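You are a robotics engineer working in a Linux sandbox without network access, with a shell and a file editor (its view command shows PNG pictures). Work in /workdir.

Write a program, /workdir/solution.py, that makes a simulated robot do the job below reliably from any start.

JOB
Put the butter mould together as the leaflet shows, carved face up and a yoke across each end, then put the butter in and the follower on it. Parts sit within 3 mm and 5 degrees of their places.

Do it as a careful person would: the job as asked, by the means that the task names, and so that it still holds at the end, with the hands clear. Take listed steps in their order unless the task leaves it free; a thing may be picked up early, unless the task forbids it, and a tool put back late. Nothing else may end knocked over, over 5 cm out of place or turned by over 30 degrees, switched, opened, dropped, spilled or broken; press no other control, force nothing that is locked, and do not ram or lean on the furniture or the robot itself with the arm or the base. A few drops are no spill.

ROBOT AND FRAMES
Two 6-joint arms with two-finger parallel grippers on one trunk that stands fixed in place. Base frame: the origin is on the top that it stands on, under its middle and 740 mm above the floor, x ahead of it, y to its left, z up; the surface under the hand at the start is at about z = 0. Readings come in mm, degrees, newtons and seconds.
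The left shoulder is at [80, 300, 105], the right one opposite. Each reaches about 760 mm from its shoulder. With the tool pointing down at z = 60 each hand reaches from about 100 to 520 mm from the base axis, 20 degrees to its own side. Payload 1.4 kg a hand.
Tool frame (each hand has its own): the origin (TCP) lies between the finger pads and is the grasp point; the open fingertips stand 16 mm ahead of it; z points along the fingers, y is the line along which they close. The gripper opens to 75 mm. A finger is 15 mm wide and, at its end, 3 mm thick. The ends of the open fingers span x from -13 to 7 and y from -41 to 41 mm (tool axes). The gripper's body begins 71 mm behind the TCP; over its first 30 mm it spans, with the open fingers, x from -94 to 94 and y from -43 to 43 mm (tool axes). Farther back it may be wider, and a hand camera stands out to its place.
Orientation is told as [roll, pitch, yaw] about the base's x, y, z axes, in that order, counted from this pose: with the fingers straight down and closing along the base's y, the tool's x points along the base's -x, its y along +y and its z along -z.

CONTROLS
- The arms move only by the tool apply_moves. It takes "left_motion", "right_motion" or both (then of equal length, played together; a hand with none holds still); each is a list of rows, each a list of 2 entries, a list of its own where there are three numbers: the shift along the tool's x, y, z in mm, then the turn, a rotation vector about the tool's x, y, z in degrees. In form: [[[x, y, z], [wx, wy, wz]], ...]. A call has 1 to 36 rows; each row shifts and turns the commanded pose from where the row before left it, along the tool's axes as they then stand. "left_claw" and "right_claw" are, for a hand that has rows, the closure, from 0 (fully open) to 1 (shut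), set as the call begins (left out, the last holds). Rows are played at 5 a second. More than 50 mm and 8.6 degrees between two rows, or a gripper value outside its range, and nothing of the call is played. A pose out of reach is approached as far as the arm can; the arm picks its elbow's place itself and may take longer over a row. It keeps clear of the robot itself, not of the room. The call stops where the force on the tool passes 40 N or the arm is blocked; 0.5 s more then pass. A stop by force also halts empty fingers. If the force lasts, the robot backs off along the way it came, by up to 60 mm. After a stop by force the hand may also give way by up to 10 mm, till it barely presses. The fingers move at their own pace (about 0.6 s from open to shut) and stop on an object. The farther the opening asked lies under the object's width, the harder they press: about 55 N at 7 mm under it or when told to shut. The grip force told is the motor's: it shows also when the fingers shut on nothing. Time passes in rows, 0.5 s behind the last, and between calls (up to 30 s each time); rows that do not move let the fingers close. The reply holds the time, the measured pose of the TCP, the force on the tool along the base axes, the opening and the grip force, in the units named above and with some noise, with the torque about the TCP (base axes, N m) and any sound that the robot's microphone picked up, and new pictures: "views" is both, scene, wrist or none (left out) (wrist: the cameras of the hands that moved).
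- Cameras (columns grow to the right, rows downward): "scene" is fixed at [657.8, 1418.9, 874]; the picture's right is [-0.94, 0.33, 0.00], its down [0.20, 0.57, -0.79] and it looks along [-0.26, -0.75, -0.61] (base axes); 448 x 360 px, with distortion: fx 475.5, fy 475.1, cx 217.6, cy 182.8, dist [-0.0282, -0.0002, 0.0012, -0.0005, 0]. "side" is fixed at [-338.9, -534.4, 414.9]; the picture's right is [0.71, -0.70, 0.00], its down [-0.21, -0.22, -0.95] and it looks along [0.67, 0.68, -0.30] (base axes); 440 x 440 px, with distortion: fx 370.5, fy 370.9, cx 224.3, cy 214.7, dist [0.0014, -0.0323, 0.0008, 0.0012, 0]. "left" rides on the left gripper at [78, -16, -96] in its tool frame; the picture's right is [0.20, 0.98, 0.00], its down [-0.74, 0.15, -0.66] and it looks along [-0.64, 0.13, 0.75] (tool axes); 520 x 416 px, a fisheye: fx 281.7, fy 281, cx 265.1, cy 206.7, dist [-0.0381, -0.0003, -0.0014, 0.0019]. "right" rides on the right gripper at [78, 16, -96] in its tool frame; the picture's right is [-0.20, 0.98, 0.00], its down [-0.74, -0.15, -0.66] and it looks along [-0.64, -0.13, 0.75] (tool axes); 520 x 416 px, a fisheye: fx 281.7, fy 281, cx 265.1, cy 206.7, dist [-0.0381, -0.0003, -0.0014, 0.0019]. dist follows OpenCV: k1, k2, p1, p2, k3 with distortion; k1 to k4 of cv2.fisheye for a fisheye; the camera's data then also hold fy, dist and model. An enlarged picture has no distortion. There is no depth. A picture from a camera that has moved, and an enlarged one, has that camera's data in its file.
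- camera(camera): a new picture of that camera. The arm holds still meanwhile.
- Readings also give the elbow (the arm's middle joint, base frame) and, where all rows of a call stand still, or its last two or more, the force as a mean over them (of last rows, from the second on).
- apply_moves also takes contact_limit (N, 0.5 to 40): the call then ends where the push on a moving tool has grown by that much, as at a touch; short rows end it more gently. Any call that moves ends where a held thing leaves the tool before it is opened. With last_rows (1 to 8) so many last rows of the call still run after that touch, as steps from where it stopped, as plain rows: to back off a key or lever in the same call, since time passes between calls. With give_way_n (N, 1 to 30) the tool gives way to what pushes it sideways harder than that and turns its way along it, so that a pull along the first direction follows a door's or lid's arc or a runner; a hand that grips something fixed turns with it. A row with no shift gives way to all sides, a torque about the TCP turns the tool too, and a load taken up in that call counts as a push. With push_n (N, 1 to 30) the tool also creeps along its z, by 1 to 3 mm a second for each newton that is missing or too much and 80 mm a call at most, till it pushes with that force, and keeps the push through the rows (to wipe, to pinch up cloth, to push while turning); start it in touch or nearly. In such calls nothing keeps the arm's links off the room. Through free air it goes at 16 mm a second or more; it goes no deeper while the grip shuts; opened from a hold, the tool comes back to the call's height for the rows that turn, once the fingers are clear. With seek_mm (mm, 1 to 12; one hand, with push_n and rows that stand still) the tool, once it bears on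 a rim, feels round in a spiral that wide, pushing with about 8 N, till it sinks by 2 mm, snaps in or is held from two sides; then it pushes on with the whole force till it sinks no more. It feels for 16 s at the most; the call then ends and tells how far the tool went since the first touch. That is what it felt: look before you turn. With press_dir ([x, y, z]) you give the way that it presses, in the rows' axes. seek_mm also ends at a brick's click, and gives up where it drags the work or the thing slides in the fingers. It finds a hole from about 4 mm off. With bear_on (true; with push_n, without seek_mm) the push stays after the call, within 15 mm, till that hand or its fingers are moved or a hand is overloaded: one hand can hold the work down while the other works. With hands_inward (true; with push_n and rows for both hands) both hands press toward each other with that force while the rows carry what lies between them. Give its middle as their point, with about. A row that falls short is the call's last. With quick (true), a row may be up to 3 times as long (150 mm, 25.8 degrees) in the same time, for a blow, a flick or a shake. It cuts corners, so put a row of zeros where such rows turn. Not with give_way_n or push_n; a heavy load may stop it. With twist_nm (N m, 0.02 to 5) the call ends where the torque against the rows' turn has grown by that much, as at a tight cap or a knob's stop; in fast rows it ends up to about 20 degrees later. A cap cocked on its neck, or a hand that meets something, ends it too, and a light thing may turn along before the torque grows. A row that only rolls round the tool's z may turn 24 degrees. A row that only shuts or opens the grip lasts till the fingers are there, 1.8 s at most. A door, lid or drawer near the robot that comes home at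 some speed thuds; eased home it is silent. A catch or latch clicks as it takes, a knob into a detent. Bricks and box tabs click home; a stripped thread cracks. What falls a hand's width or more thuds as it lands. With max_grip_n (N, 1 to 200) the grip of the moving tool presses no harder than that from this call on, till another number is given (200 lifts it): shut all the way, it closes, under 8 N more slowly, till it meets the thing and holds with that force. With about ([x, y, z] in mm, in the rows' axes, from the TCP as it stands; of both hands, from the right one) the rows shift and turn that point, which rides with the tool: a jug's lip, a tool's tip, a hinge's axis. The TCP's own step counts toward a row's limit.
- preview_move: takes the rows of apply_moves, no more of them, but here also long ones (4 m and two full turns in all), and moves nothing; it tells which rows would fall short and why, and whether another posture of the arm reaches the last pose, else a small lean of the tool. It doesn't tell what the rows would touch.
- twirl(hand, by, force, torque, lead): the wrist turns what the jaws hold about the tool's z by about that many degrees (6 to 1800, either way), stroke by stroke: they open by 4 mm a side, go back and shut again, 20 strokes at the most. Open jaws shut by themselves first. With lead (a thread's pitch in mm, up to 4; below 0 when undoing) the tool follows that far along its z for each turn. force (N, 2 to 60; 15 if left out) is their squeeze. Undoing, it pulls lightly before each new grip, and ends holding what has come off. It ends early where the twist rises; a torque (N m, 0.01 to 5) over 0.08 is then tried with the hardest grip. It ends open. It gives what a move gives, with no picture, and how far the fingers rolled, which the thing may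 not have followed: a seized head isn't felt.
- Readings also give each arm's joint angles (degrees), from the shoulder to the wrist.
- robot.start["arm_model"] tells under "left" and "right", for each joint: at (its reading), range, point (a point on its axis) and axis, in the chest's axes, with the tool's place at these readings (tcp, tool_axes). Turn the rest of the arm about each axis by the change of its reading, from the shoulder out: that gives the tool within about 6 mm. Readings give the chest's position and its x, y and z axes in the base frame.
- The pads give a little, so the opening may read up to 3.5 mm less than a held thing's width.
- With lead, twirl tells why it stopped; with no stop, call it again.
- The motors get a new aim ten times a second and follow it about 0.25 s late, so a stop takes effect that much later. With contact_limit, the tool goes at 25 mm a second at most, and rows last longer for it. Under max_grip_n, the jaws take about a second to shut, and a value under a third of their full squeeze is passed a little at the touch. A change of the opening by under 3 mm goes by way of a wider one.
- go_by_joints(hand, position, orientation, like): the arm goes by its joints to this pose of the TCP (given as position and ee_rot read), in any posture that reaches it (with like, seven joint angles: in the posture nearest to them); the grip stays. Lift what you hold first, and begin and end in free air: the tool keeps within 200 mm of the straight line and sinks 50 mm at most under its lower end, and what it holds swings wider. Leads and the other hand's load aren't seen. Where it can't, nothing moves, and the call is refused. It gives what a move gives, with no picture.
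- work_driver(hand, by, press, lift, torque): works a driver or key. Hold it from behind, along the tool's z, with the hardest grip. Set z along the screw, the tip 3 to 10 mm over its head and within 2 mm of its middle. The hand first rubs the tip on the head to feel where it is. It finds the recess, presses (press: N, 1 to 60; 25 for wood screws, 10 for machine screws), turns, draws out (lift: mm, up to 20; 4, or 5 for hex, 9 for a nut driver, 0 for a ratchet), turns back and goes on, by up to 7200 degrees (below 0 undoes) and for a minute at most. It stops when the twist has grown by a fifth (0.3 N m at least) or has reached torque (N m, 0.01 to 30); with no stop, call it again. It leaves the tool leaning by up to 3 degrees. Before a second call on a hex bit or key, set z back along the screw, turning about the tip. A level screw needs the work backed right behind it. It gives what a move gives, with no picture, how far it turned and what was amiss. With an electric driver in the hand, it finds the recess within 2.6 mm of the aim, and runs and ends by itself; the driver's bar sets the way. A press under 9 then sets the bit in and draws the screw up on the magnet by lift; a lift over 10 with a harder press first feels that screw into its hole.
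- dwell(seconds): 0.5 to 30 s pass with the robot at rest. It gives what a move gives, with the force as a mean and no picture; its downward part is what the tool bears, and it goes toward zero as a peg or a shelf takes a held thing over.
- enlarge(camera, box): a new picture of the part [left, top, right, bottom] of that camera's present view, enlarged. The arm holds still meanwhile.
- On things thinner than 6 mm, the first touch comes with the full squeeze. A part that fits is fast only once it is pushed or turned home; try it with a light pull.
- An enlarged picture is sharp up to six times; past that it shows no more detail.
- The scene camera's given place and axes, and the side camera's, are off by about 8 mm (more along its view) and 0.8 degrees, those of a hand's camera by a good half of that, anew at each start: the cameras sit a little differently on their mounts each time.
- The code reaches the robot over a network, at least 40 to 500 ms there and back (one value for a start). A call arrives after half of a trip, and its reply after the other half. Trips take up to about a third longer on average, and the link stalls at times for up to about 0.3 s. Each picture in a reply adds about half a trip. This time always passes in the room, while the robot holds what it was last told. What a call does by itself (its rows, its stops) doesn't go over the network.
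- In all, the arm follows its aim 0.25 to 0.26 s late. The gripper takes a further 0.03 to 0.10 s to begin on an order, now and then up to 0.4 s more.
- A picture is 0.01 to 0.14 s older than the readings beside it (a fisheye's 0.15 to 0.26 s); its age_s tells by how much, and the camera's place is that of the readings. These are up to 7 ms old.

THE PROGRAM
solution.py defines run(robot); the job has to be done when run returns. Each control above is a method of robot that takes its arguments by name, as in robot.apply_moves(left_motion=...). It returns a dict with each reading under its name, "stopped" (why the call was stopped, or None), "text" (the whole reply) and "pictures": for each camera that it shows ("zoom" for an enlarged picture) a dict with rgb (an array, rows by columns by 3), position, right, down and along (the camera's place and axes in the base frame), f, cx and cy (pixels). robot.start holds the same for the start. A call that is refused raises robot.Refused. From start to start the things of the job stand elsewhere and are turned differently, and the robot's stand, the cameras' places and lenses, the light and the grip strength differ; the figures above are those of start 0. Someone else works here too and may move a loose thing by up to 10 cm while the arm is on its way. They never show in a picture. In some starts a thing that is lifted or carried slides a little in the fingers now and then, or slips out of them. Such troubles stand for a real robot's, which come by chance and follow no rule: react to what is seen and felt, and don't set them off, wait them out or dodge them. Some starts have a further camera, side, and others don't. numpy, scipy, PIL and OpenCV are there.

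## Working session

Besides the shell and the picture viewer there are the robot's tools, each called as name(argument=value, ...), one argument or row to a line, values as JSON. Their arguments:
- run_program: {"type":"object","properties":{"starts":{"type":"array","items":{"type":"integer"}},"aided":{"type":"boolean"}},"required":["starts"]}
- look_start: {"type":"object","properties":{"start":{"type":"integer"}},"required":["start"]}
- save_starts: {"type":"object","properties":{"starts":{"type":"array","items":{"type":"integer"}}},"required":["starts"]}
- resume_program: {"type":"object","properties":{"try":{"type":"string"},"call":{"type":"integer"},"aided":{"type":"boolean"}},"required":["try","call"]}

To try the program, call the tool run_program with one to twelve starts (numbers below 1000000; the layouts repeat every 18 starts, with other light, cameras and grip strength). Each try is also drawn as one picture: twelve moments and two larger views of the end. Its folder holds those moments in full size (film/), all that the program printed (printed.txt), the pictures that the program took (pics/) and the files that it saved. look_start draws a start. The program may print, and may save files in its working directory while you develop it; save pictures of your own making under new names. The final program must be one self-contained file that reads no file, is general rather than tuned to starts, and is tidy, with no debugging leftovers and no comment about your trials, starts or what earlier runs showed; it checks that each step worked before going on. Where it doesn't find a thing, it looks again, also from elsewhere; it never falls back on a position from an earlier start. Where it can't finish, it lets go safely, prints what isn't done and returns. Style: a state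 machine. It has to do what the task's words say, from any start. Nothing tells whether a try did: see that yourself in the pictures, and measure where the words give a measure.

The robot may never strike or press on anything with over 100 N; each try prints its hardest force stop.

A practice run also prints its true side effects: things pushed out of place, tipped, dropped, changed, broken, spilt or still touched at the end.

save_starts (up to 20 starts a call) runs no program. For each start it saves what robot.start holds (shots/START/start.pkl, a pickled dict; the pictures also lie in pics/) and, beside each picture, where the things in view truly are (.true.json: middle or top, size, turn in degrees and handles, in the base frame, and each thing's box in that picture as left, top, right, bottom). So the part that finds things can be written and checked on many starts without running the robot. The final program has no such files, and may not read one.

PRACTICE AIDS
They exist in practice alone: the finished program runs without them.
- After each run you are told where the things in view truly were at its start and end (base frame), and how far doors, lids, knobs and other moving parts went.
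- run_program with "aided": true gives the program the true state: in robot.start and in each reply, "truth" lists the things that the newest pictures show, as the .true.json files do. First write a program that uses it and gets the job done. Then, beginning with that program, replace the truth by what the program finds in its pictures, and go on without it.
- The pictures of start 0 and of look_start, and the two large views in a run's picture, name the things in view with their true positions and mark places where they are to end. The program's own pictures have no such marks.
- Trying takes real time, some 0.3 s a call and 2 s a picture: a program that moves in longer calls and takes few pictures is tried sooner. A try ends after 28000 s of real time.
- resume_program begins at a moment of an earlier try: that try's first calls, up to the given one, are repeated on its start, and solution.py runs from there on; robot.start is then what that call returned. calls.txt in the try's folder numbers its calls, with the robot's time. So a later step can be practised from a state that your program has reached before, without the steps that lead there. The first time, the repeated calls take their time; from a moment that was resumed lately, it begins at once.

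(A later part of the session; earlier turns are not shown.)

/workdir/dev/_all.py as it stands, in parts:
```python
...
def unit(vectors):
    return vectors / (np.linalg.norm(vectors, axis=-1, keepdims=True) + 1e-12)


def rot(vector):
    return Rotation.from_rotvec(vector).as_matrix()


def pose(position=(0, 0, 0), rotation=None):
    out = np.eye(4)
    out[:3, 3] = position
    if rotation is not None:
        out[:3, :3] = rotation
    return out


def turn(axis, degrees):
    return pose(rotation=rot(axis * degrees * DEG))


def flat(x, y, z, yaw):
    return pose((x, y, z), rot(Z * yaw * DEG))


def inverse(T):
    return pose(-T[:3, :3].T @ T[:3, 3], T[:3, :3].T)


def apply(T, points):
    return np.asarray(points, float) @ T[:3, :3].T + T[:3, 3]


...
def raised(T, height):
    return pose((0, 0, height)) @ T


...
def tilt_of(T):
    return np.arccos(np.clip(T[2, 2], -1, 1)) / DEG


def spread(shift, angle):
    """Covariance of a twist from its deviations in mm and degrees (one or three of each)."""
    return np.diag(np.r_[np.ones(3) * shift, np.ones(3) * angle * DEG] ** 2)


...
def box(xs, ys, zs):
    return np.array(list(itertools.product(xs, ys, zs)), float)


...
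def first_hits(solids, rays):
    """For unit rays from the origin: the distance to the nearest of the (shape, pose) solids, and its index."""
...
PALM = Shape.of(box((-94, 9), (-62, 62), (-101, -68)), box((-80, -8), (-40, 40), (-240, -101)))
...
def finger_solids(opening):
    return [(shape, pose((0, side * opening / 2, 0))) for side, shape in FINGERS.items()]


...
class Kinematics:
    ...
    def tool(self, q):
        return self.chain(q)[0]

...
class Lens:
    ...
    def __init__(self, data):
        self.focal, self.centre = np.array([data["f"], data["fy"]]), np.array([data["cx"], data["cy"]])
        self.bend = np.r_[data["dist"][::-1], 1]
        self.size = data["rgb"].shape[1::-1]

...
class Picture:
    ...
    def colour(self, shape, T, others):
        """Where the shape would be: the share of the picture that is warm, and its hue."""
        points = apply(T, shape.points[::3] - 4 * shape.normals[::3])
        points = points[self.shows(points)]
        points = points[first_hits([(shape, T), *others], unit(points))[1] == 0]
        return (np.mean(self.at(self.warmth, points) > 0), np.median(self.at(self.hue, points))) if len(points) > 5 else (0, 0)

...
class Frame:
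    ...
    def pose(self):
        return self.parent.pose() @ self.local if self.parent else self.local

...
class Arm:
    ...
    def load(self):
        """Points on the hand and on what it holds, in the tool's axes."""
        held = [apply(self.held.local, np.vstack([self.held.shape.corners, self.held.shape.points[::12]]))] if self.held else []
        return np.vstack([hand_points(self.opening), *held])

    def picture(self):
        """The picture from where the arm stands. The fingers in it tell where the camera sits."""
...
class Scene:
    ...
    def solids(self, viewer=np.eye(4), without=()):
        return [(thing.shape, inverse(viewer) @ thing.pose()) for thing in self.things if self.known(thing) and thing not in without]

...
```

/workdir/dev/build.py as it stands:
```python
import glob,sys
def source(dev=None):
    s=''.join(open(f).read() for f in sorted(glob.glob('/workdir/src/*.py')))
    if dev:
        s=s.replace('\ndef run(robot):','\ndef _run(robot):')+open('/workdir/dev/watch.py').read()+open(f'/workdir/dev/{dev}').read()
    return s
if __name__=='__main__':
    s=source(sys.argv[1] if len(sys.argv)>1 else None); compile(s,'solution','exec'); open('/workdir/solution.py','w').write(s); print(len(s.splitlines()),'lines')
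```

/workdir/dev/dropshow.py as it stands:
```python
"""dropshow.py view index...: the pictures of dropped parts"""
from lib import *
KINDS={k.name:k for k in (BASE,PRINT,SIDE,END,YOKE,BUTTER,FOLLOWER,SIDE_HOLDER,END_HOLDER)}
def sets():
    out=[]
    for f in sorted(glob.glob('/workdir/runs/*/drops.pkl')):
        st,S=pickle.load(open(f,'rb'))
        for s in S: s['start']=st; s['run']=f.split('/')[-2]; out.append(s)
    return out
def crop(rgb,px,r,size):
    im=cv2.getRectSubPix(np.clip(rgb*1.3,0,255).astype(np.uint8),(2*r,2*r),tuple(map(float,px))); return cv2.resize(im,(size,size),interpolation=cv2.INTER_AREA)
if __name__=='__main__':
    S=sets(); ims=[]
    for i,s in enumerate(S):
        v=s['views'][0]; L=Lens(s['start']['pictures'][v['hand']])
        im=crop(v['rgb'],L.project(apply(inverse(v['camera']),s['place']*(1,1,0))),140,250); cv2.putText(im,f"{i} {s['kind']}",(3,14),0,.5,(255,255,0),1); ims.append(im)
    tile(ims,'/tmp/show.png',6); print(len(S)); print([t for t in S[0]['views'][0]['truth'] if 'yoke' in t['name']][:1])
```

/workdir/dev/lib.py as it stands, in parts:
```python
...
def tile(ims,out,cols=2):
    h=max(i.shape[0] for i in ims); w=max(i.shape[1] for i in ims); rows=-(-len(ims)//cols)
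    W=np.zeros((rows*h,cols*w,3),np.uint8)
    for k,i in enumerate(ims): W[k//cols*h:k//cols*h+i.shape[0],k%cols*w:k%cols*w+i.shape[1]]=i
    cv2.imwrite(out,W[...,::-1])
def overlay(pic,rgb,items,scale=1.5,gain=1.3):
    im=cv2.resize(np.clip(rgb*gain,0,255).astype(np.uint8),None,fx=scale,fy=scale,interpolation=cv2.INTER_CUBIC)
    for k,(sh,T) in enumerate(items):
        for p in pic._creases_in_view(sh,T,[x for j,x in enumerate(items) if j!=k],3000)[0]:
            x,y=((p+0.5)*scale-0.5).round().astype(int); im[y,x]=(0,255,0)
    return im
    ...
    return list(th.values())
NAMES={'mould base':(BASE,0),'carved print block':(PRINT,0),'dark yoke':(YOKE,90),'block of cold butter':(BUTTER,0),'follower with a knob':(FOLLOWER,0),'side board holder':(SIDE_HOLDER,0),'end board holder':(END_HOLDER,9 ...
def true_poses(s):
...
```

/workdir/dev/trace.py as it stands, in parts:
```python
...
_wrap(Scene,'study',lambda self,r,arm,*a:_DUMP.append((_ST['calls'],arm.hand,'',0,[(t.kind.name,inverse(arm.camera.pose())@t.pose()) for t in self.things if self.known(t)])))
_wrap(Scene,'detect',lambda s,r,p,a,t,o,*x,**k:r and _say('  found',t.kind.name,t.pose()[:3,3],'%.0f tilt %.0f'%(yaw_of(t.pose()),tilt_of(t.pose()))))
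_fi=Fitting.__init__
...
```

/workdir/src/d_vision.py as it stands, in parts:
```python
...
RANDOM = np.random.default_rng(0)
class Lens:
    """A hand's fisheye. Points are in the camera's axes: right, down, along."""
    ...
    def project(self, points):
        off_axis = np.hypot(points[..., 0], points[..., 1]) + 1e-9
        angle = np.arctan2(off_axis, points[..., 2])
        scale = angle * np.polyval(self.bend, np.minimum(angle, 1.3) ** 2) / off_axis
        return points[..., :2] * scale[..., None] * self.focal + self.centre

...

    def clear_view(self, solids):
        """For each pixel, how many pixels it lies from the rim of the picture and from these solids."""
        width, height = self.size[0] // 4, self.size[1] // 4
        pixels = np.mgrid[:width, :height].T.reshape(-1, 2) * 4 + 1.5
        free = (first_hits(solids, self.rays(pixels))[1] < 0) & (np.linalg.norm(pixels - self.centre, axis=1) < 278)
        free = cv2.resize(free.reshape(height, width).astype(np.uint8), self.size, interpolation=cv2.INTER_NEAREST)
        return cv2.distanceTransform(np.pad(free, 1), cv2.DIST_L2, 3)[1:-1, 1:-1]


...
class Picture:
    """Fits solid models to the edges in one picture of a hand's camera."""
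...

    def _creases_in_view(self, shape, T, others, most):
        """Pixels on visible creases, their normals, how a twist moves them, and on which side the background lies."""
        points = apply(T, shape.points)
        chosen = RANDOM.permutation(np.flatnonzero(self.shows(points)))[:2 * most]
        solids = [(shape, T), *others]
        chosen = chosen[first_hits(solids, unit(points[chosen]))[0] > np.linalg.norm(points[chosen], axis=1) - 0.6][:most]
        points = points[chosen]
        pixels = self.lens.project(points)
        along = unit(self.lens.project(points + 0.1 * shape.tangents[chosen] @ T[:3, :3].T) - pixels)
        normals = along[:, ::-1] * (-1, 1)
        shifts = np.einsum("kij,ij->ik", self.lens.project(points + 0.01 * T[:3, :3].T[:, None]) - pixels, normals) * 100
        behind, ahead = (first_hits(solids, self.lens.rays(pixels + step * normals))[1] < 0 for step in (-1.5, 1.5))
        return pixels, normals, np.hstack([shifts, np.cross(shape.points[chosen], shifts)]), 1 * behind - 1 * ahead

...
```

View /tmp/show.png

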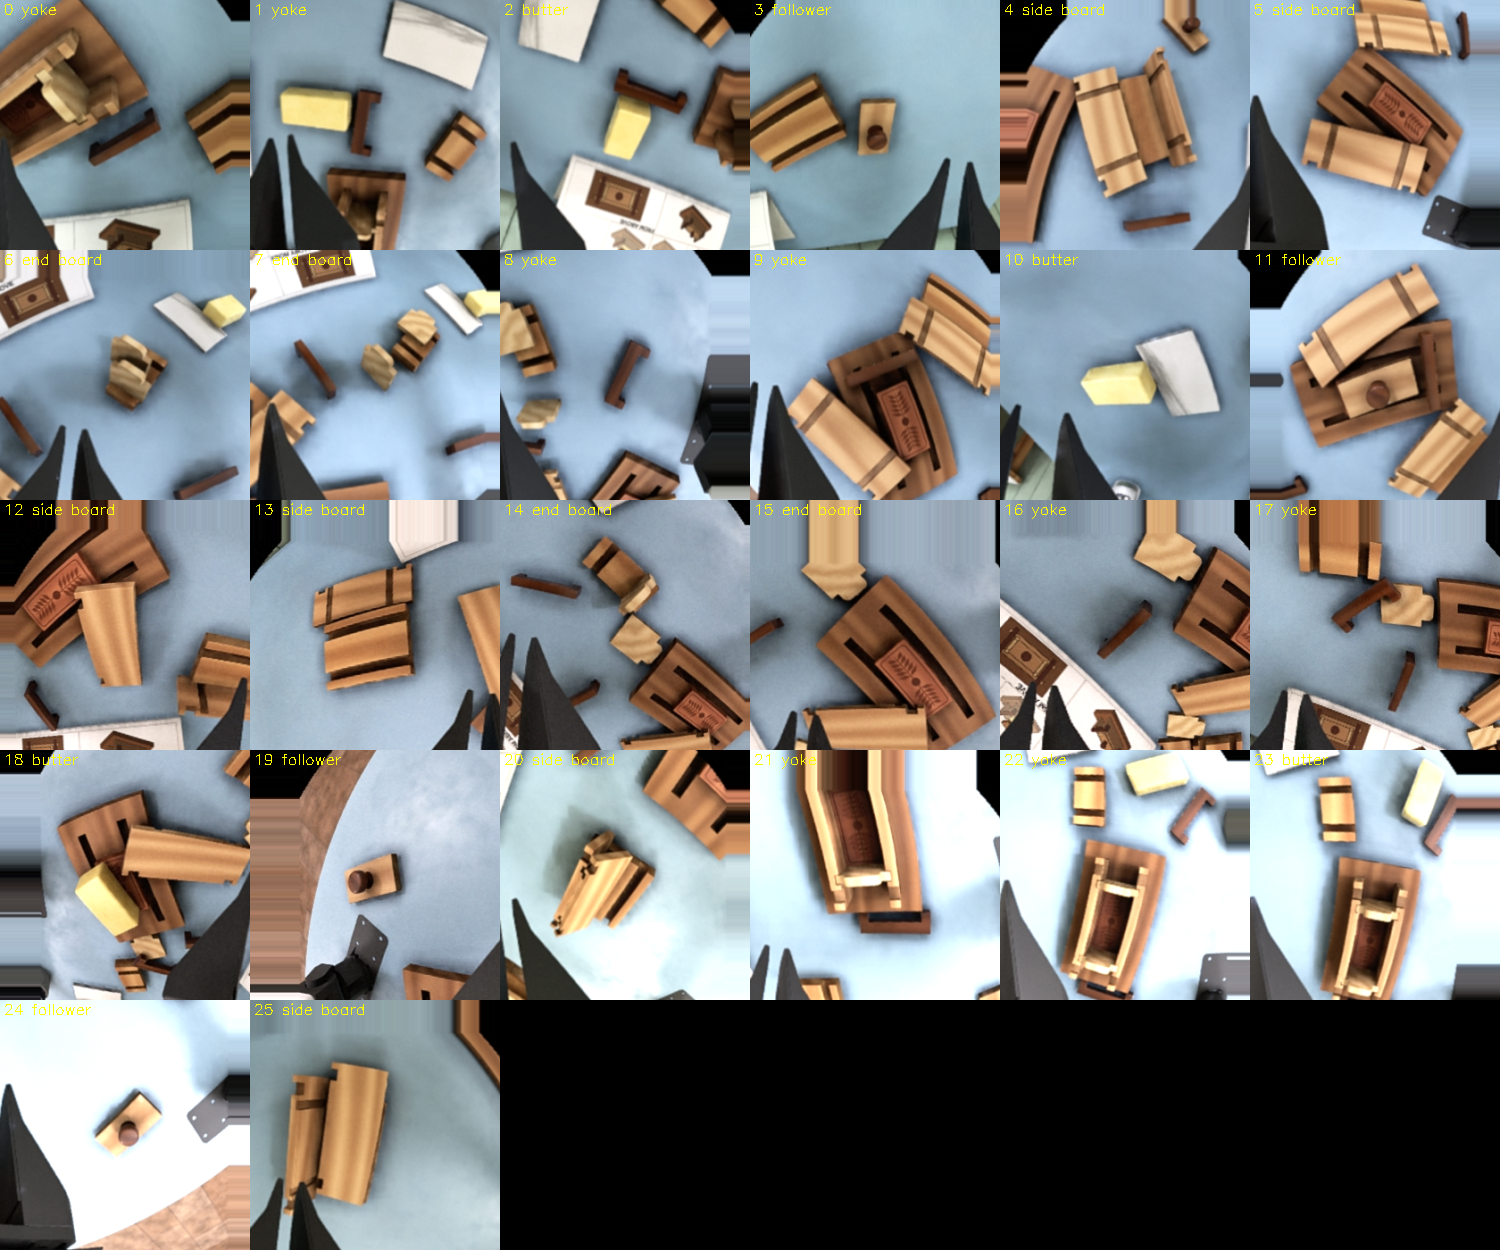

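```bash
cd /workdir; cat > src/d_vision2.py <<'E'


# ---------------------------------------------------------------- finding a part that lies anyhow

class Clues:
    """What one picture shows beyond the known solids: warm patches, and edges sorted by their direction."""

    WAYS = np.array([(np.cos(a), np.sin(a)) for a in np.arange(8) * np.pi / 8], np.float32)

    def __init__(self, picture, camera, solids):
        self.picture, self.lens, self.camera, self.view = picture, picture.lens, camera, inverse(camera)
        self.solids = [(shape, self.view @ T) for shape, T in solids]
        depth = self.lens.depth(self.solids, 2)
        self.depth = np.where(picture.clear > 2, cv2.dilate(np.minimum(depth, 2000), np.ones((5, 5))), 0).astype(np.float32)
        warm = np.clip(picture.warmth / 0.05 + 0.3, -1, 1) * (picture.clear > 2)
        self.warm = np.where(cv2.dilate((depth < np.inf).astype(np.uint8), np.ones((7, 7))), np.minimum(warm, 0), warm).astype(np.float32)
        explained = np.zeros((8, *depth.shape), np.uint8)
        for solid in self.solids:
            pixels, normals = picture.creases_in_view(*solid, self.solids, 4000)[:2]
            for layer, way in zip(explained, self.WAYS):
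                layer[tuple(np.rint(pixels[np.abs(normals @ way) > 0.85]).astype(int).T[::-1])] = 1
        self.edges = []
        for layer, (c, s) in zip(explained, self.WAYS):
            across, along = (np.linalg.norm(a * picture.slopes[0] + b * picture.slopes[1], axis=2) for a, b in ((c, s), (-s, c)))
            contrast = np.maximum(across - 1.5 * along, 0) / (picture.image.mean(2) + 30)
            self.edges.append(contrast ** 2 / (contrast ** 2 + 0.045 ** 2) * (1 - 0.8 * cv2.dilate(layer, np.ones((7, 7)))))

    def _index(self, points):
        """Where the points lie in a flattened layer."""
        column, row = np.moveaxis(np.clip(self.lens.project(points) + 0.5, 0, np.subtract(self.lens.size, 1)).astype(np.int32), -1, 0)
        return row * self.lens.size[0] + column

    def _carry(self, poses, vectors, shift=1):
        T = np.float32(self.view @ poses)
        return np.float32(vectors) @ T[:, :3, :3].transpose(0, 2, 1) + shift * T[:, None, :3, 3]

    def on_table(self, poses, points):
        """The share of the points, for each pose, that the picture shows as bare table."""
        return (self.warm.ravel()[self._index(self._carry(poses, points))] < -0.5).mean(1)

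    def rate(self, poses, creases, blur):
        """How well the creases suit the picture in each pose, allowing for so many pixels."""
        size = 2 * int(blur) + 1
        edges = np.stack([cv2.GaussianBlur(cv2.dilate(layer, np.ones((size, size))), (0, 0), 0.7 * blur) for layer in self.edges])
        points, (tangents, outward) = self._carry(poses, creases[:, 0]), (self._carry(poses, creases[:, i], 0) for i in (1, 2))
        distance = np.linalg.norm(points, axis=2)
        sideways = unit(np.cross(points, tangents))
        lean, facing = (sideways * outward).sum(2), (points * outward).sum(2) < 0
        outline = np.abs(lean) > 0.7
        step = sideways * (np.sign(lean) * distance * (2.5 + blur) / self.lens.focal[0])[..., None]
        here, beside, within = (self._index(points + share * step) for share in (0, 1, -0.6))
        direction = np.rint(np.arctan2(sideways[..., 1], sideways[..., 0]) * 8 / np.pi).astype(np.int32) % 8
        warm = self.warm.ravel()
        score = edges.reshape(8, -1)[direction, here] - 0.3 + np.where(outline, 0.5 * (warm[within] - np.maximum(warm[beside], 0)), 0.3 * warm[here])
        return (score * ((outline | facing) & (distance < self.depth.ravel()[here] + 3))).mean(1)


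def tumbled(shape, count):
    """Poses in which the shape rests on a face, or leans off one, with its middle at the origin."""
    hull = ConvexHull(shape.corners)
    a, b, c = shape.corners[hull.simplices].transpose(1, 0, 2)
    weights = np.linalg.norm(np.cross(b - a, c - a), axis=1)
    under = hull.equations[RANDOM.choice(len(weights), count, p=weights / weights.sum()), :3]
    resting = rot(unit(np.cross(under + 1e-6 * X, -Z)) * np.arccos(np.clip(-under[:, 2:], -1, 1)))
    leaning = rot(RANDOM.normal(0, 1, (count, 3)) * (1, 1, 0) * RANDOM.choice((0, 0.15, 0.45), (count, 1)))
    poses = np.tile(np.eye(4), (count, 1, 1))
    poses[:, :3, :3] = rot(np.outer(RANDOM.uniform(0, 2 * np.pi, count), Z)) @ leaning @ resting
    poses[:, :3, 3] = -poses[:, :3, :3] @ shape.middle
    return poses


def distinct(poses, shape, apart, most):
    """The first of the poses that stand so many mm from each other, taking the shape for a box."""
    corners = np.float32(poses[:, :3, :3] @ box(*zip(shape.low, shape.high)).T + poses[:, :3, 3:]).transpose(0, 2, 1)
    left, chosen = np.arange(len(poses)), []
    while len(left) and len(chosen) < most:
        chosen.append(left[0])
        left = left[np.linalg.norm(corners[left, :, None] - corners[left[0]], axis=3).min(2).mean(1) > apart]
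    return poses[chosen]


def flipped(poses, shape):
    """Each pose, and the same with the shape turned over within its box."""
    middle = pose(shape.middle)
    return (poses[:, None] @ [middle @ turn(axis, 180) @ inverse(middle) for axis in (0 * X, X, Y, Z)]).reshape(-1, 4, 4)


def guess_poses(shape, views, place):
    """Poses near the place in which the shape suits all the views, the best first."""
    seeds = []
    for view in views:
        rows, columns = np.nonzero((view.warm >= 0) & (view.depth > 0))
        rays = view.lens.rays(np.column_stack([columns, rows])) @ view.camera[:3, :3].T
        rays /= np.maximum(-rays[:, 2:], 0.2)
        miss = np.linalg.norm((view.camera[:3, 3] + rays * view.camera[2, 3] - place)[:, :2], axis=1)
        weights = (0.25 + view.warm[rows, columns].astype(float)) / (1 + (miss / 110) ** 4)
        seeds += [(view.camera[:3, 3], rays[RANDOM.choice(len(rays), 400000 // len(views), p=weights / weights.sum())])]
    turns, poses = tumbled(shape, 20000), []
    depths = -(turns[:, 2, :3] @ shape.corners.T + turns[:, 2, 3:]).min(1)
    inner = shape.points - 4.5 * shape.normals
    for eye, rays in seeds:
        chosen = RANDOM.integers(len(turns), size=len(rays))
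        heights = depths[chosen] + RANDOM.random(len(rays)) * RANDOM.choice((0, 36, 95), len(rays), p=(0.4, 0.45, 0.15))
        some = turns[chosen]
        some[:, :3, 3] += eye + rays * (eye[2] - heights)[:, None]
        for view in views:
            some = some[view.on_table(some, inner[RANDOM.choice(len(inner), 6)]) < 0.35]
        poses.append(some)
    poses = np.vstack(poses)[RANDOM.permutation(sum(map(len, poses)))[:60000]]
    for blur, count, kept in ((6, 40, 150), (5, 60, 100), (4, 80, 60), (3, 100, 40), (2, 120, 25), (1.5, 150, 12), (1, 200, 6)):
        creases = shape.creases[np.linspace(0, len(shape.creases) - 1, count).astype(int)]
        creases = shape.creases[RANDOM.permutation(len(shape.creases))[:count]]
        score = sum(view.rate(poses, creases, blur) for view in views)
        score += 0.05 * np.minimum((poses[:, 2, :3] @ shape.corners.T + poses[:, 2, 3:]).min(1) + blur / 2, 0)
        best = distinct(poses[np.argsort(-score)[:4000]], shape, 2.5 + blur, kept)
        poses = np.repeat(flipped(best, shape), 1500 // kept, axis=0)
        jitter = RANDOM.normal(0, 0.6 * blur, (len(poses), 6)) * RANDOM.random((len(poses), 1)) ** 0.5
        size = (shape.high - shape.low) / 2
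        moves = np.tile(np.eye(4), (len(poses), 1, 1))
        moves[:, :3, :3] = rot(jitter[:, 3:] / np.sqrt(size @ size - size ** 2))
        moves[:, :3, 3] = jitter[:, :3] + shape.middle - moves[:, :3, :3] @ shape.middle
        poses = poses @ moves
    return best
E
python3 - <<'E'
def sub(f,a,b):
    s=open(f).read(); assert s.count(a)>=1,(f,a); open(f,'w').write(s.replace(a,b)) 
f='/workdir/src/d_vision.py'
sub(f,'_creases_in_view','creases_in_view'); sub('/workdir/dev/lib.py','_creases_in_view','creases_in_view')
sub(f,'''    def clear_view(self, solids):
        """For each pixel, how many pixels it lies from the rim of the picture and from these solids."""
        width, height = self.size[0] // 4, self.size[1] // 4
        pixels = np.mgrid[:width, :height].T.reshape(-1, 2) * 4 + 1.5
        free = (first_hits(solids, self.rays(pixels))[1] < 0) & (np.linalg.norm(pixels - self.centre, axis=1) < 278)
        free = cv2.resize(free.reshape(height, width).astype(np.uint8), self.size, interpolation=cv2.INTER_NEAREST)
        return cv2.distanceTransform(np.pad(free, 1), cv2.DIST_L2, 3)[1:-1, 1:-1]
''','''    def depth(self, solids, grain):
        """For each pixel, the distance to the solids; zero beyond the picture's round rim."""
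        width, height = self.size[0] // grain, self.size[1] // grain
        pixels = (np.mgrid[:width, :height].T.reshape(-1, 2) + 0.5) * grain - 0.5
        depth = np.where(np.linalg.norm(pixels - self.centre, axis=1) < 278, first_hits(solids, self.rays(pixels))[0], 0)
        return cv2.resize(depth.reshape(height, width), self.size, interpolation=cv2.INTER_NEAREST)

    def clear_view(self, solids):
        """For each pixel, how many pixels it lies from the rim of the picture and from these solids."""
        return cv2.distanceTransform(np.pad(np.uint8(self.depth(solids, 4) == np.inf), 1), cv2.DIST_L2, 3)[1:-1, 1:-1]
''')
E
cat > dev/fallen.py <<'E'
from dropshow import *
from multiprocessing import Pool
TN={'side board':'side board','end board':'end board','yoke':'dark yoke','butter':'block of cold butter','follower':'follower with a knob','print block':'carved print block'}
S=sets()
def views_of(s):
    out=[]
    for v in s['views']:
        L=Lens(s['start']['pictures'][v['hand']]); tool=inverse(v['mount'])
        pic=Picture(v['rgb'],L,L.clear_view([(sh,tool@T) for sh,T in [*finger_solids(v['opening']),(PALM,np.eye(4))]]))
        out.append(Clues(pic,v['camera'],[(KINDS[n].shape,T) for n,T in s['views'][0]['solids']]))
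    return out
def go(i):
    s=S[i]; sh=KINDS[s['kind']].shape; t0=time.process_time(); V=views_of(s); t1=time.process_time()
    P=guess_poses(sh,V,s['place']); t2=time.process_time()
    tr=[t for v in s['views'] for t in v['truth'] if t['name']==TN[s['kind']]]
    def err(T):
        t=min(tr,key=lambda t:np.linalg.norm(apply(T,sh.middle)-t['centre'])); return '%.0f/%.0f'%(np.linalg.norm(apply(T,sh.middle)-t['centre']),t['tilt'])
    sc=sum(v.rate(P,sh.creases,1) for v in V)
    print(i,s['kind'],'%.1f %.1fs'%(t1-t0,t2-t1),' '.join('%s:%.2f'%(err(T),x) for T,x in zip(P,sc)),'tilt %.0f'%tilt_of(P[0]),flush=True)
    v=V[0]; T=v.view@P[0]; im=overlay(v.picture,s['views'][0]['rgb'],[(sh,T)],1,1)
    im=crop(im,v.lens.project(apply(T,sh.middle)),100,250); cv2.putText(im,f"{i}",(3,14),0,.5,(255,255,0),1); return im
if __name__=='__main__':
    tile(Pool(2).map(go,list(map(int,sys.argv[1:])) or range(len(S)),1),'/tmp/show.png',6)
E
cd dev; timeout 550 python3 fallen.py | sort -n
```

```text
0 yoke 1.8 24.6s 3/0:2.44 2/0:2.32 3/0:2.32 2/0:2.27 3/0:2.25 1/0:2.27 tilt 6
1 yoke 1.6 24.4s 4/90:2.59 4/90:2.49 6/90:2.45 5/90:2.36 4/90:2.40 4/90:2.38 tilt 95
2 butter 1.3 21.2s 2/0:2.74 3/0:2.59 5/0:2.64 5/0:2.52 3/0:2.60 4/0:2.54 tilt 179
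3 follower 0.9 21.9s 2/0:2.99 4/0:2.88 5/0:2.87 3/0:2.84 5/0:2.86 3/0:2.92 tilt 3
4 side board 1.6 24.3s 3/90:2.16 4/90:2.08 4/90:2.13 5/90:2.05 3/90:2.07 4/90:2.02 tilt 88
5 side board 1.2 24.2s 5/105:1.79 3/105:1.73 4/90:1.69 4/90:1.65 3/90:1.60 4/90:1.63 tilt 105
6 end board 1.0 25.0s 195/0:1.81 191/0:1.79 192/0:1.79 193/0:1.81 199/0:1.80 192/0:1.78 tilt 119
7 end board 1.0 24.5s 6/0:2.25 6/90:2.00 6/0:2.10 7/0:2.16 6/0:2.04 5/0:2.02 tilt 1
8 yoke 1.0 21.8s 5/90:2.62 6/90:2.52 6/90:2.58 7/90:2.39 6/90:2.49 6/90:2.40 tilt 90
9 yoke 1.0 24.3s 121/0:1.56 116/0:1.52 114/0:1.50 118/0:1.50 117/0:1.49 116/0:1.46 tilt 92
10 butter 0.9 27.2s 8/6:2.79 9/6:2.79 9/6:2.70 9/6:2.65 8/6:2.66 9/6:2.63 tilt 8
11 follower 0.9 24.9s 5/0:2.12 26/0:2.11 28/0:2.06 28/0:2.03 6/0:2.04 4/0:2.04 tilt 8
12 side board 1.2 23.9s 4/90:1.39 3/90:1.31 3/90:1.28 5/90:1.28 4/90:1.22 4/90:1.20 tilt 91
13 side board 1.2 22.3s 4/90:2.52 4/90:2.47 9/90:2.37 5/90:2.41 7/90:2.41 5/90:2.40 tilt 95
14 end board 1.2 22.2s 2/90:2.88 4/90:2.76 6/90:2.79 6/90:2.70 4/90:2.74 4/90:2.66 tilt 87
15 end board 1.1 22.2s 2/90:2.44 6/90:2.38 4/90:2.32 5/90:2.25 2/90:2.28 3/90:2.30 tilt 89
16 yoke 1.1 24.4s 2/0:2.54 2/0:2.37 1/0:2.32 7/0:2.07 2/0:2.50 5/0:2.16 tilt 3
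17 yoke 1.2 23.9s 2/90:2.42 1/0:2.48 3/0:2.42 2/90:2.28 4/90:2.23 3/90:2.25 tilt 93
18 butter 1.1 28.1s 373/0:1.50 372/0:1.45 376/0:1.44 376/0:1.44 371/0:1.40 376/0:1.42 tilt 60
19 follower 1.2 19.0s 3/0:2.91 6/0:2.86 5/0:2.84 7/0:2.83 7/0:2.74 6/0:2.75 tilt 1
20 side board 1.0 29.1s 5/11:1.27 2/11:1.22 8/11:1.22 4/11:1.20 2/11:1.22 5/11:1.19 tilt 12
21 yoke 1.6 26.4s 1/90:2.46 3/90:2.28 4/90:2.33 3/90:2.32 6/90:2.16 5/90:2.16 tilt 89
22 yoke 1.6 26.1s 5/90:2.45 7/90:2.36 4/90:2.37 7/90:2.35 6/90:2.31 4/90:2.37 tilt 86
23 butter 1.5 27.8s 6/90:2.01 6/90:1.98 6/90:1.99 6/90:1.97 447/90:1.88 445/90:1.83 tilt 91
24 follower 1.0 39.4s 3/0:2.97 3/0:2.87 6/0:2.84 4/0:2.83 3/0:2.79 6/0:2.72 tilt 2
25 side board 1.0 46.8s 5/11:2.20 3/11:2.14 4/11:2.09 6/11:2.12 4/11:2.09 5/11:2.12 tilt 8
```

View /tmp/show.png

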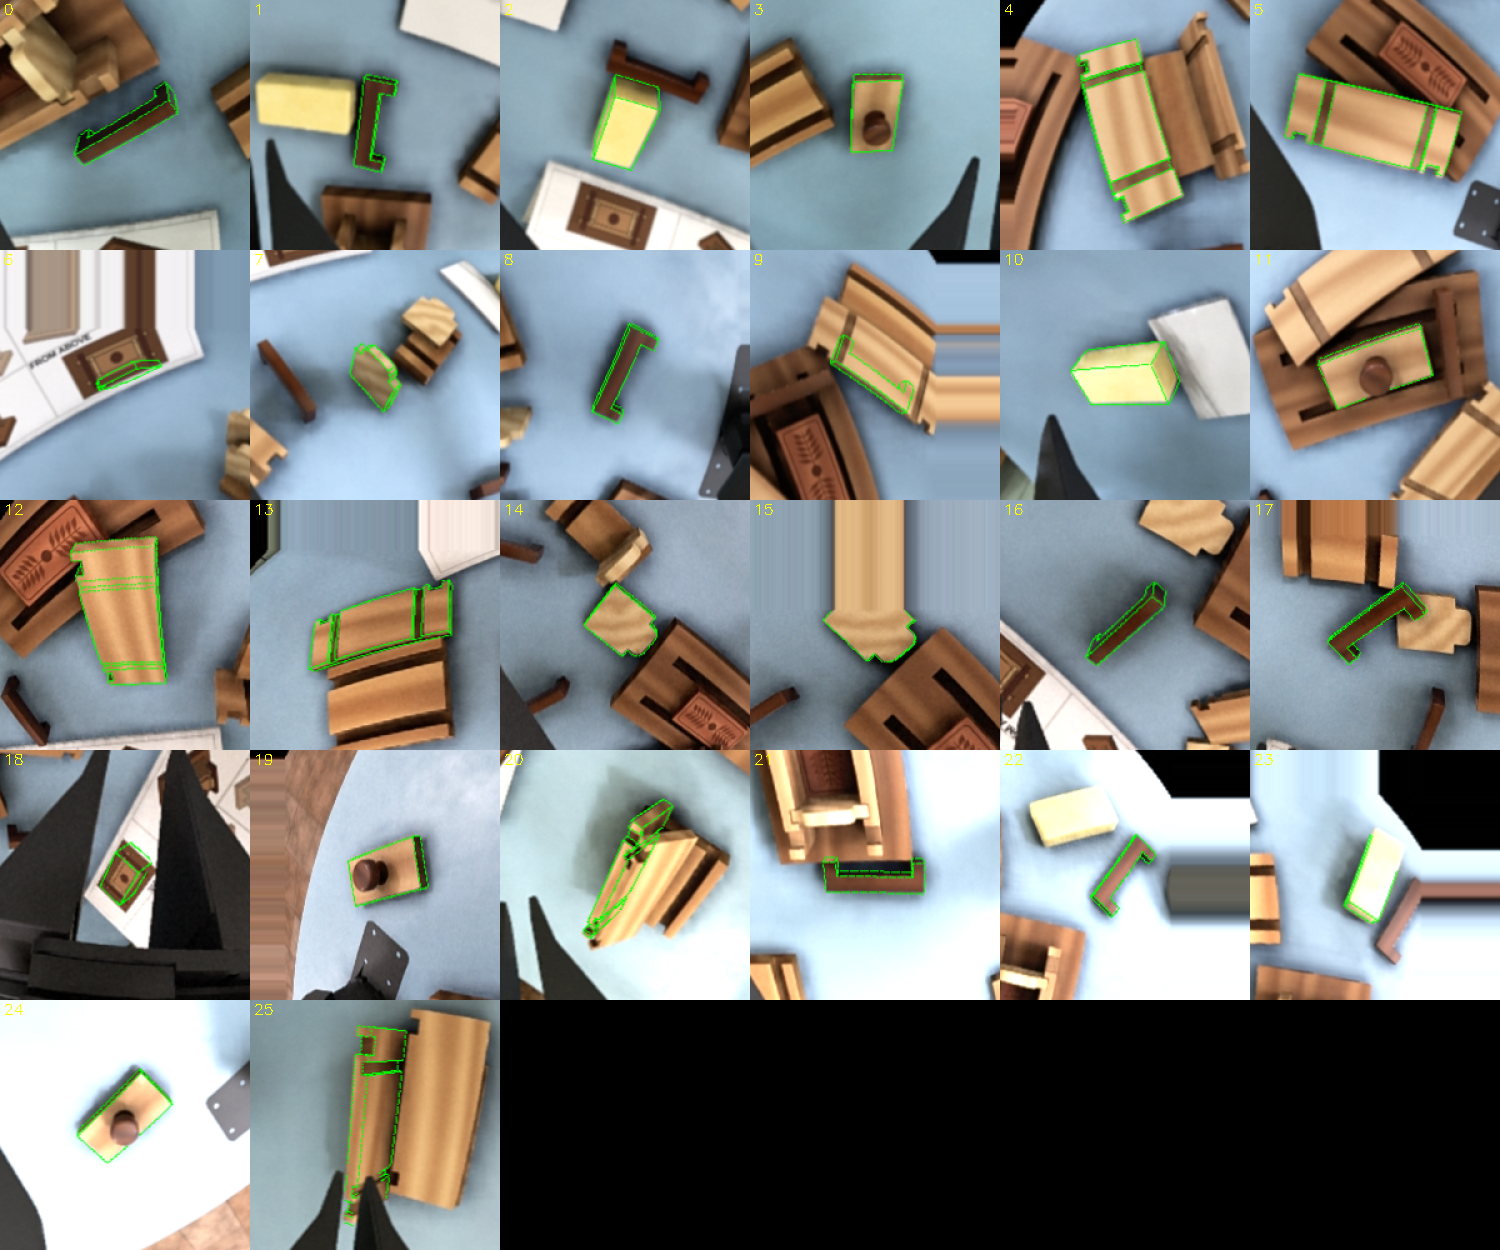

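```bash
ls /workdir/src; uptime
```

```text
a_geometry.py
b_things.py
c_kinematics.py
d_vision.py
d_vision2.py
e_belief.py
f_arm.py
g_scene.py
h_plan.py
i_search.py
j_job.py
 16:19:44 up 11:43,  0 users,  load average: 0.00, 0.06, 0.38
```

```bash
cd /workdir; cat > src/d_vision2.py <<'E'


# ---------------------------------------------------------------- finding a part that lies anyhow

class Clues:
    """What one picture shows beyond the known solids: warm patches, and edges sorted by their direction."""

    WAYS = np.array([(np.cos(a), np.sin(a)) for a in np.arange(8) * np.pi / 8], np.float32)

    def __init__(self, picture, camera, solids):
        self.picture, self.lens, self.camera, self.view = picture, picture.lens, camera, inverse(camera)
        self.solids = [(shape, self.view @ T) for shape, T in solids]
        depth, clear = self.lens.depth(self.solids, 2), picture.clear > 2
        self.depth = np.float32(clear * cv2.dilate(np.minimum(depth, 2000), np.ones((5, 5))))
        warm = np.clip(picture.warmth / 0.05 + 0.3, -1, 1) * clear
        self.warm = np.float32(np.where(cv2.dilate(np.uint8(depth < np.inf), np.ones((7, 7))), np.minimum(warm, 0), warm))
        creases = [picture.creases_in_view(*solid, self.solids, 4000) for solid in self.solids]
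        self.edges = []
        for c, s in self.WAYS:
            explained = np.zeros(depth.shape, np.float32)
            for pixels, normals, *_ in creases:
                explained.flat[self._index(pixels[np.abs(normals @ (c, s)) > 0.85])] = 0.8
            across, along = (np.linalg.norm(a * picture.slopes[0] + b * picture.slopes[1], axis=2) for a, b in ((c, s), (-s, c)))
            contrast = np.maximum(across - 1.5 * along, 0) / (picture.image.mean(2) + 30)
            self.edges.append(contrast ** 2 / (contrast ** 2 + 0.045 ** 2) * (1 - cv2.dilate(explained, np.ones((7, 7)))))

    def _index(self, pixels):
        """Where the pixels lie in a flattened layer."""
        column, row = (np.clip(pixels[..., i] + 0.5, 0, self.lens.size[i] - 1).astype(np.int32) for i in (0, 1))
        return row * self.lens.size[0] + column

    def _carry(self, poses, vectors, shift=1):
        T = np.float32(self.view @ poses)
        return np.float32(vectors) @ T[:, :3, :3].transpose(0, 2, 1) + shift * T[:, None, :3, 3]

    def sight_lines(self, place, back, count):
        """Steps from the camera, each 1 mm down, toward warm pixels around the place and short of x = back."""
        rows, columns = np.nonzero((self.warm >= 0) & (self.depth > 0))
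        steps = self.lens.rays(np.column_stack([columns, rows])) @ self.camera[:3, :3].T
        steps /= np.maximum(-steps[:, 2:], 0.2)
        ends = self.camera[:3, 3] + steps * (self.camera[2, 3] - 20)
        weights = (0.25 + self.warm[rows, columns]) * (ends[:, 0] < back + 30) / (1 + (np.linalg.norm(ends - place, axis=1) / 130) ** 6)
        return steps[RANDOM.choice(len(steps), count, p=(weights + 1e-9) / (weights + 1e-9).sum())]

    def on_table(self, poses, points):
        """For each pose, the share of the points at which the picture shows the bare table."""
        return (self.warm.ravel()[self._index(self.lens.project(self._carry(poses, points)))] < -0.5).mean(1)

    def rate(self, poses, creases, blur):
        """How well the creases suit the picture in each pose, allowing for so many pixels."""
        size = 2 * int(blur) + 1
        edges = np.stack([cv2.GaussianBlur(cv2.dilate(layer, np.ones((size, size))), (0, 0), 0.7 * blur) for layer in self.edges])
        points, tangents, outward = (self._carry(poses, creases[:, i], i == 0) for i in range(3))
        distance, pixels, sideways = np.linalg.norm(points, axis=2), self.lens.project(points), unit(np.cross(points, tangents))
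        normals = sideways[..., :2] - points[..., :2] * (sideways[..., 2] / (distance + points[..., 2]))[..., None]
        lean, facing = np.einsum("ijk,ijk->ij", sideways, outward), np.einsum("ijk,ijk->ij", points, outward) < 0
        step, outline = normals * (np.sign(lean) * (2.5 + blur))[..., None], np.abs(lean) > 0.7
        here, beside, within = (self._index(pixels + share * step) for share in (0, 1, -0.6))
        way = np.rint(np.arctan2(normals[..., 1], normals[..., 0]) * 8 / np.pi).astype(np.int32) % 8
        warm = self.warm.ravel()
        patch = np.where(outline, 0.5 * (warm[within] - np.maximum(warm[beside], 0)), 0.15 * warm[here])
        shown = (outline | facing) & (distance < self.depth.ravel()[here] + 3)
        return ((edges.reshape(8, -1)[way, here] - 0.3 + patch) * shown).mean(1)

    def judge(self, shape, T):
        """A close fit near the pose, and the share of all creases that speak for it less that of those against it."""
        fit = self.picture.fit(shape, self.view @ T, spread(2.5, 2.5), self.solids)
        shown = fit and len(self.picture.creases_in_view(shape, fit.pose, self.solids, 4000)[0]) / len(shape.points)
        return fit, shown * (2 * fit.quality - 1) if fit else 0


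def poses_from(rotations, pivot, shifts):
    """Poses that turn about the pivot and then shift."""
    poses = np.tile(np.eye(4), (len(rotations), 1, 1))
    poses[:, :3, :3], poses[:, :3, 3] = rotations, pivot - rotations @ pivot + shifts
    return poses


def lowest(shape, poses):
    return (poses[:, 2, :3] @ shape.corners.T + poses[:, 2, 3:]).min(1)


def tumbled(shape, count):
    """Poses in which the shape rests on a face or leans off one, with its middle at the origin."""
    hull = ConvexHull(shape.corners)
    a, b, c = shape.corners[hull.simplices].transpose(1, 0, 2)
    areas = np.linalg.norm(np.cross(b - a, c - a), axis=1)
    under = hull.equations[RANDOM.choice(len(areas), count, p=areas / areas.sum()), :3]
    resting = rot(unit(np.cross(under + 1e-6 * X, -Z)) * np.arccos(np.clip(-under[:, 2:], -1, 1)))
    leaning = rot(RANDOM.normal(0, 1, (count, 3)) * (1, 1, 0) * RANDOM.choice((0, 0.15, 0.45), (count, 1)))
    return poses_from(rot(np.outer(RANDOM.uniform(0, 2 * np.pi, count), Z)) @ leaning @ resting, shape.middle, -shape.middle)


def turned_over(shape, poses):
    """Each pose, and the same with the shape turned by half about each of its axes."""
    return (poses[:, None] @ poses_from(rot(np.pi * np.array([0 * X, X, Y, Z])), shape.points.mean(0), 0)).reshape(-1, 4, 4)


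def distinct(shape, poses, apart, most):
    """The first of the poses in which the shape's box stands so many mm from where it does in the others."""
    corners = np.float32(poses[:, :3, :3] @ box(*zip(shape.low, shape.high)).T + poses[:, :3, 3:]).transpose(0, 2, 1)
    left, chosen = np.arange(len(poses)), []
    while len(left) and len(chosen) < most:
        chosen.append(left[0])
        left = left[np.linalg.norm(corners[left, :, None] - corners[left[0]], axis=3).min(2).mean(1) > apart]
    return poses[chosen]


def guess_poses(shape, views, place, back):
    """Poses around the place in which the shape suits all the views, the best first: many are drawn, the better varied."""
    turns, inner, drawn = tumbled(shape, 20000), shape.points - 4.5 * shape.normals, []
    for view in views:
        steps = view.sight_lines(place, back, 300000 // len(views))
        chosen, count = RANDOM.integers(len(turns), size=len(steps)), len(steps)
        heights = RANDOM.random(count) * RANDOM.choice((0, 36, 95), count, p=(0.4, 0.45, 0.15)) - lowest(shape, turns)[chosen]
        poses = turns[chosen]
        poses[:, :3, 3] += view.camera[:3, 3] + steps * (view.camera[2, 3] - heights)[:, None]
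        for other in views:
            poses = poses[other.on_table(poses, inner[RANDOM.choice(len(inner), 6)]) < 0.35]
        drawn.append(poses[:50000 // len(views)])
    poses, half = np.vstack([*drawn, raised(turns[:9], 500)]), (shape.high - shape.low) / 2
    for blur, count, kept in ((6, 40, 150), (5, 50, 100), (4, 60, 60), (3, 80, 40), (2, 100, 25), (1.5, 120, 12), (1, 160, 6)):
        creases = shape.creases[RANDOM.permutation(len(shape.creases))[:count]]
        score = sum(view.rate(poses, creases, blur) for view in views) + 0.05 * np.minimum(lowest(shape, poses) + blur / 2, 0)
        score -= 0.05 * np.maximum(poses[:, 0, :3] @ shape.middle + poses[:, 0, 3] - back, 0)
        best = distinct(shape, poses[np.argsort(-score)[:3000]], 4 + blur, kept)
        poses = np.repeat(turned_over(shape, best), 1000 // kept, axis=0)
        jitter = RANDOM.normal(0, 0.6 * blur, (len(poses), 6)) * RANDOM.random((len(poses), 1)) ** 0.5
        poses = np.vstack([best, poses @ poses_from(rot(jitter[:, 3:] / np.sqrt(half @ half - half ** 2)), shape.middle, jitter[:, :3])])
    return best


def locate(kind, views, place, back):
    """The pose of a part of this kind that at least two of the views bear out, and its fit in each; None if there is none."""
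    def coloured(T):
        shades = [view.picture.colour(kind.shape, view.view @ T, view.solids) for view in views]
        hues = [hue for warm, hue in shades if warm > 0.7]
        return len(hues) > 1 and kind.hues[0] - 0.03 < np.median(hues) < kind.hues[1] + 0.03

    options = []
    guesses = [T for T in guess_poses(kind.shape, views, place, back) if coloured(T)]
    for T in turned_over(kind.shape, np.reshape(guesses[:3], (-1, 4, 4))):
        fits, support = zip(*(view.judge(kind.shape, T) for view in views))
        rating = sum(view.rate(T[None], kind.shape.creases, 3)[0] for view in views)
        if sum(share > 0.08 for share in support) > 1:
            options.append((sum(support) + 0.5 * rating, T, fits))
    return max(options, key=lambda option: option[0])[1:] if options else None
E
python3 - <<'E'
def sub(f,a,b):
    s=open(f).read(); assert s.count(a)>=1,(f,a); open(f,'w').write(s.replace(a,b)) 
f='/workdir/src/d_vision.py'
sub(f,'''        self.focal, self.centre = np.array([data["f"], data["fy"]]), np.array([data["cx"], data["cy"]])
        self.bend = np.r_[data["dist"][::-1], 1]''','''        self.focal, self.centre = np.float32([data["f"], data["fy"]]), np.float32([data["cx"], data["cy"]])
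        self.bend = np.float32([*data["dist"][::-1], 1])''')
E
cat > dev/fallen.py <<'E'
from dropshow import *
import _all
from multiprocessing import Pool
TN={'side board':'side board','end board':'end board','yoke':'dark yoke','butter':'block of cold butter','follower':'follower with a knob','print block':'carved print block'}
S=sets(); ARG=list(map(int,sys.argv[1:])); NV=int(os.environ.get('NV',4))
try: FOUND=pickle.load(open('/workdir/dev/found.pkl','rb'))
except Exception: FOUND={}
def views_of(i):
    s=S[i]; out=[]; before=[(KINDS[S[j]['kind']].shape,T) for j,T in FOUND.items() if j<i and S[j]['run']==s['run'] and T is not None]
    for v in s['views'][:NV]:
        L=Lens(s['start']['pictures'][v['hand']]); tool=inverse(v['mount'])
        pic=Picture(v['rgb'],L,L.clear_view([(sh,tool@T) for sh,T in [*finger_solids(v['opening']),(PALM,np.eye(4))]]))
        out.append(Clues(pic,v['camera'],[(KINDS[n].shape,T) for n,T in s['views'][0]['solids']]+before))
    return out
def go(i):
    s=S[i]; kind=KINDS[s['kind']]; sh=kind.shape; t0=time.process_time(); V=views_of(i)
    r=locate(kind,V,s['place']*(1,1,0),560); t2=time.process_time(); v=V[0]
    tr=[t for v in s['views'] for t in v['truth'] if t['name']==TN[s['kind']]]
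    if r:
        T,fits=r; t=min(tr,key=lambda t:np.linalg.norm(apply(T,sh.middle)-t['centre']))
        print(i,s['kind'],'%.0fs err %.0f tilt %.0f/%.0f'%(t2-t0,np.linalg.norm(apply(T,sh.middle)-t['centre']),tilt_of(T),t['tilt']),'q',*['%.2f'%f.quality if f else '-' for f in fits],flush=True)
        k=int(np.argmax([f.quality*len(V[j].picture.creases_in_view(sh,f.pose,[],4000)[0]) if f else 0 for j,f in enumerate(fits)])); v=V[k]
        im=crop(overlay(v.picture,s['views'][k]['rgb'],[(sh,fits[k].pose)],1,.8),v.lens.project(apply(fits[k].pose,sh.middle)),90,210)
    else: print(i,s['kind'],'none'); im=np.zeros((210,210,3),np.uint8)
    cv2.putText(im,f"{i}",(3,14),0,.5,(255,255,0),1); return im,r and r[0]
if __name__=='__main__':
    I=ARG or range(len(S)); R=Pool(2).map(go,I,1); tile([r[0] for r in R],'/tmp/show.png',7)
    if os.environ.get('SAVE'): FOUND.update({i:r[1] for i,r in zip(I,R)}); pickle.dump(FOUND,open('/workdir/dev/found.pkl','wb'))
E
cd dev; SAVE=1 timeout 550 python3 fallen.py | sort -n
```

```text
0 yoke 17s err 2 tilt 6/0 q 0.92 0.96 0.84 0.93
1 yoke 15s err 5 tilt 95/90 q 0.92 0.89 0.86 0.85
2 butter 16s err 4 tilt 0/0 q 0.81 0.83 0.84 0.81
3 follower 15s err 4 tilt 2/0 q 0.99 0.95 0.96 0.95
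4 side board 21s err 4 tilt 87/90 q 0.92 0.81 0.90 0.89
5 side board 19s err 2 tilt 103/105 q 0.96 0.89 0.90 0.84
6 end board 14s err 183 tilt 63/0 q 0.36 0.59 0.78 0.79
7 end board 13s err 8 tilt 86/90 q 0.94 0.92 0.86 0.85
8 yoke 10s err 5 tilt 92/90 q 0.83 0.91 0.92 0.84
9 yoke 11s err 224 tilt 47/0 q 0.65 0.90 0.46 0.73
10 butter 13s err 9 tilt 4/6 q 0.92 0.88 0.97 0.90
11 follower none
12 side board 15s err 2 tilt 91/90 q 0.98 0.96 0.98 0.98
13 side board 13s err 4 tilt 95/90 q 0.88 0.94 0.72 0.86
14 end board 15s err 3 tilt 90/90 q 0.83 0.96 0.83 0.92
15 end board 13s err 7 tilt 80/90 q 0.78 0.86 0.78 0.94
16 yoke 12s err 3 tilt 6/0 q 0.69 0.91 0.90 0.96
17 yoke 12s err 2 tilt 1/0 q 0.97 0.89 0.89 0.90
18 butter 16s err 2 tilt 6/0 q 0.98 0.88 0.94 0.92
19 follower 13s err 3 tilt 2/0 q 0.97 0.97 0.91 0.74
20 side board none
21 yoke 22s err 3 tilt 87/90 q 0.82 0.93 0.88 0.82
22 yoke 17s err 7 tilt 91/90 q 0.86 0.83 0.81 0.92
23 butter 13s err 8 tilt 90/90 q 0.85 0.91 0.89 0.81
24 follower 10s err 26 tilt 177/0 q 0.95 0.93 0.86 0.95
25 side board 15s err 4 tilt 7/11 q 0.81 0.68 0.70 0.62
```

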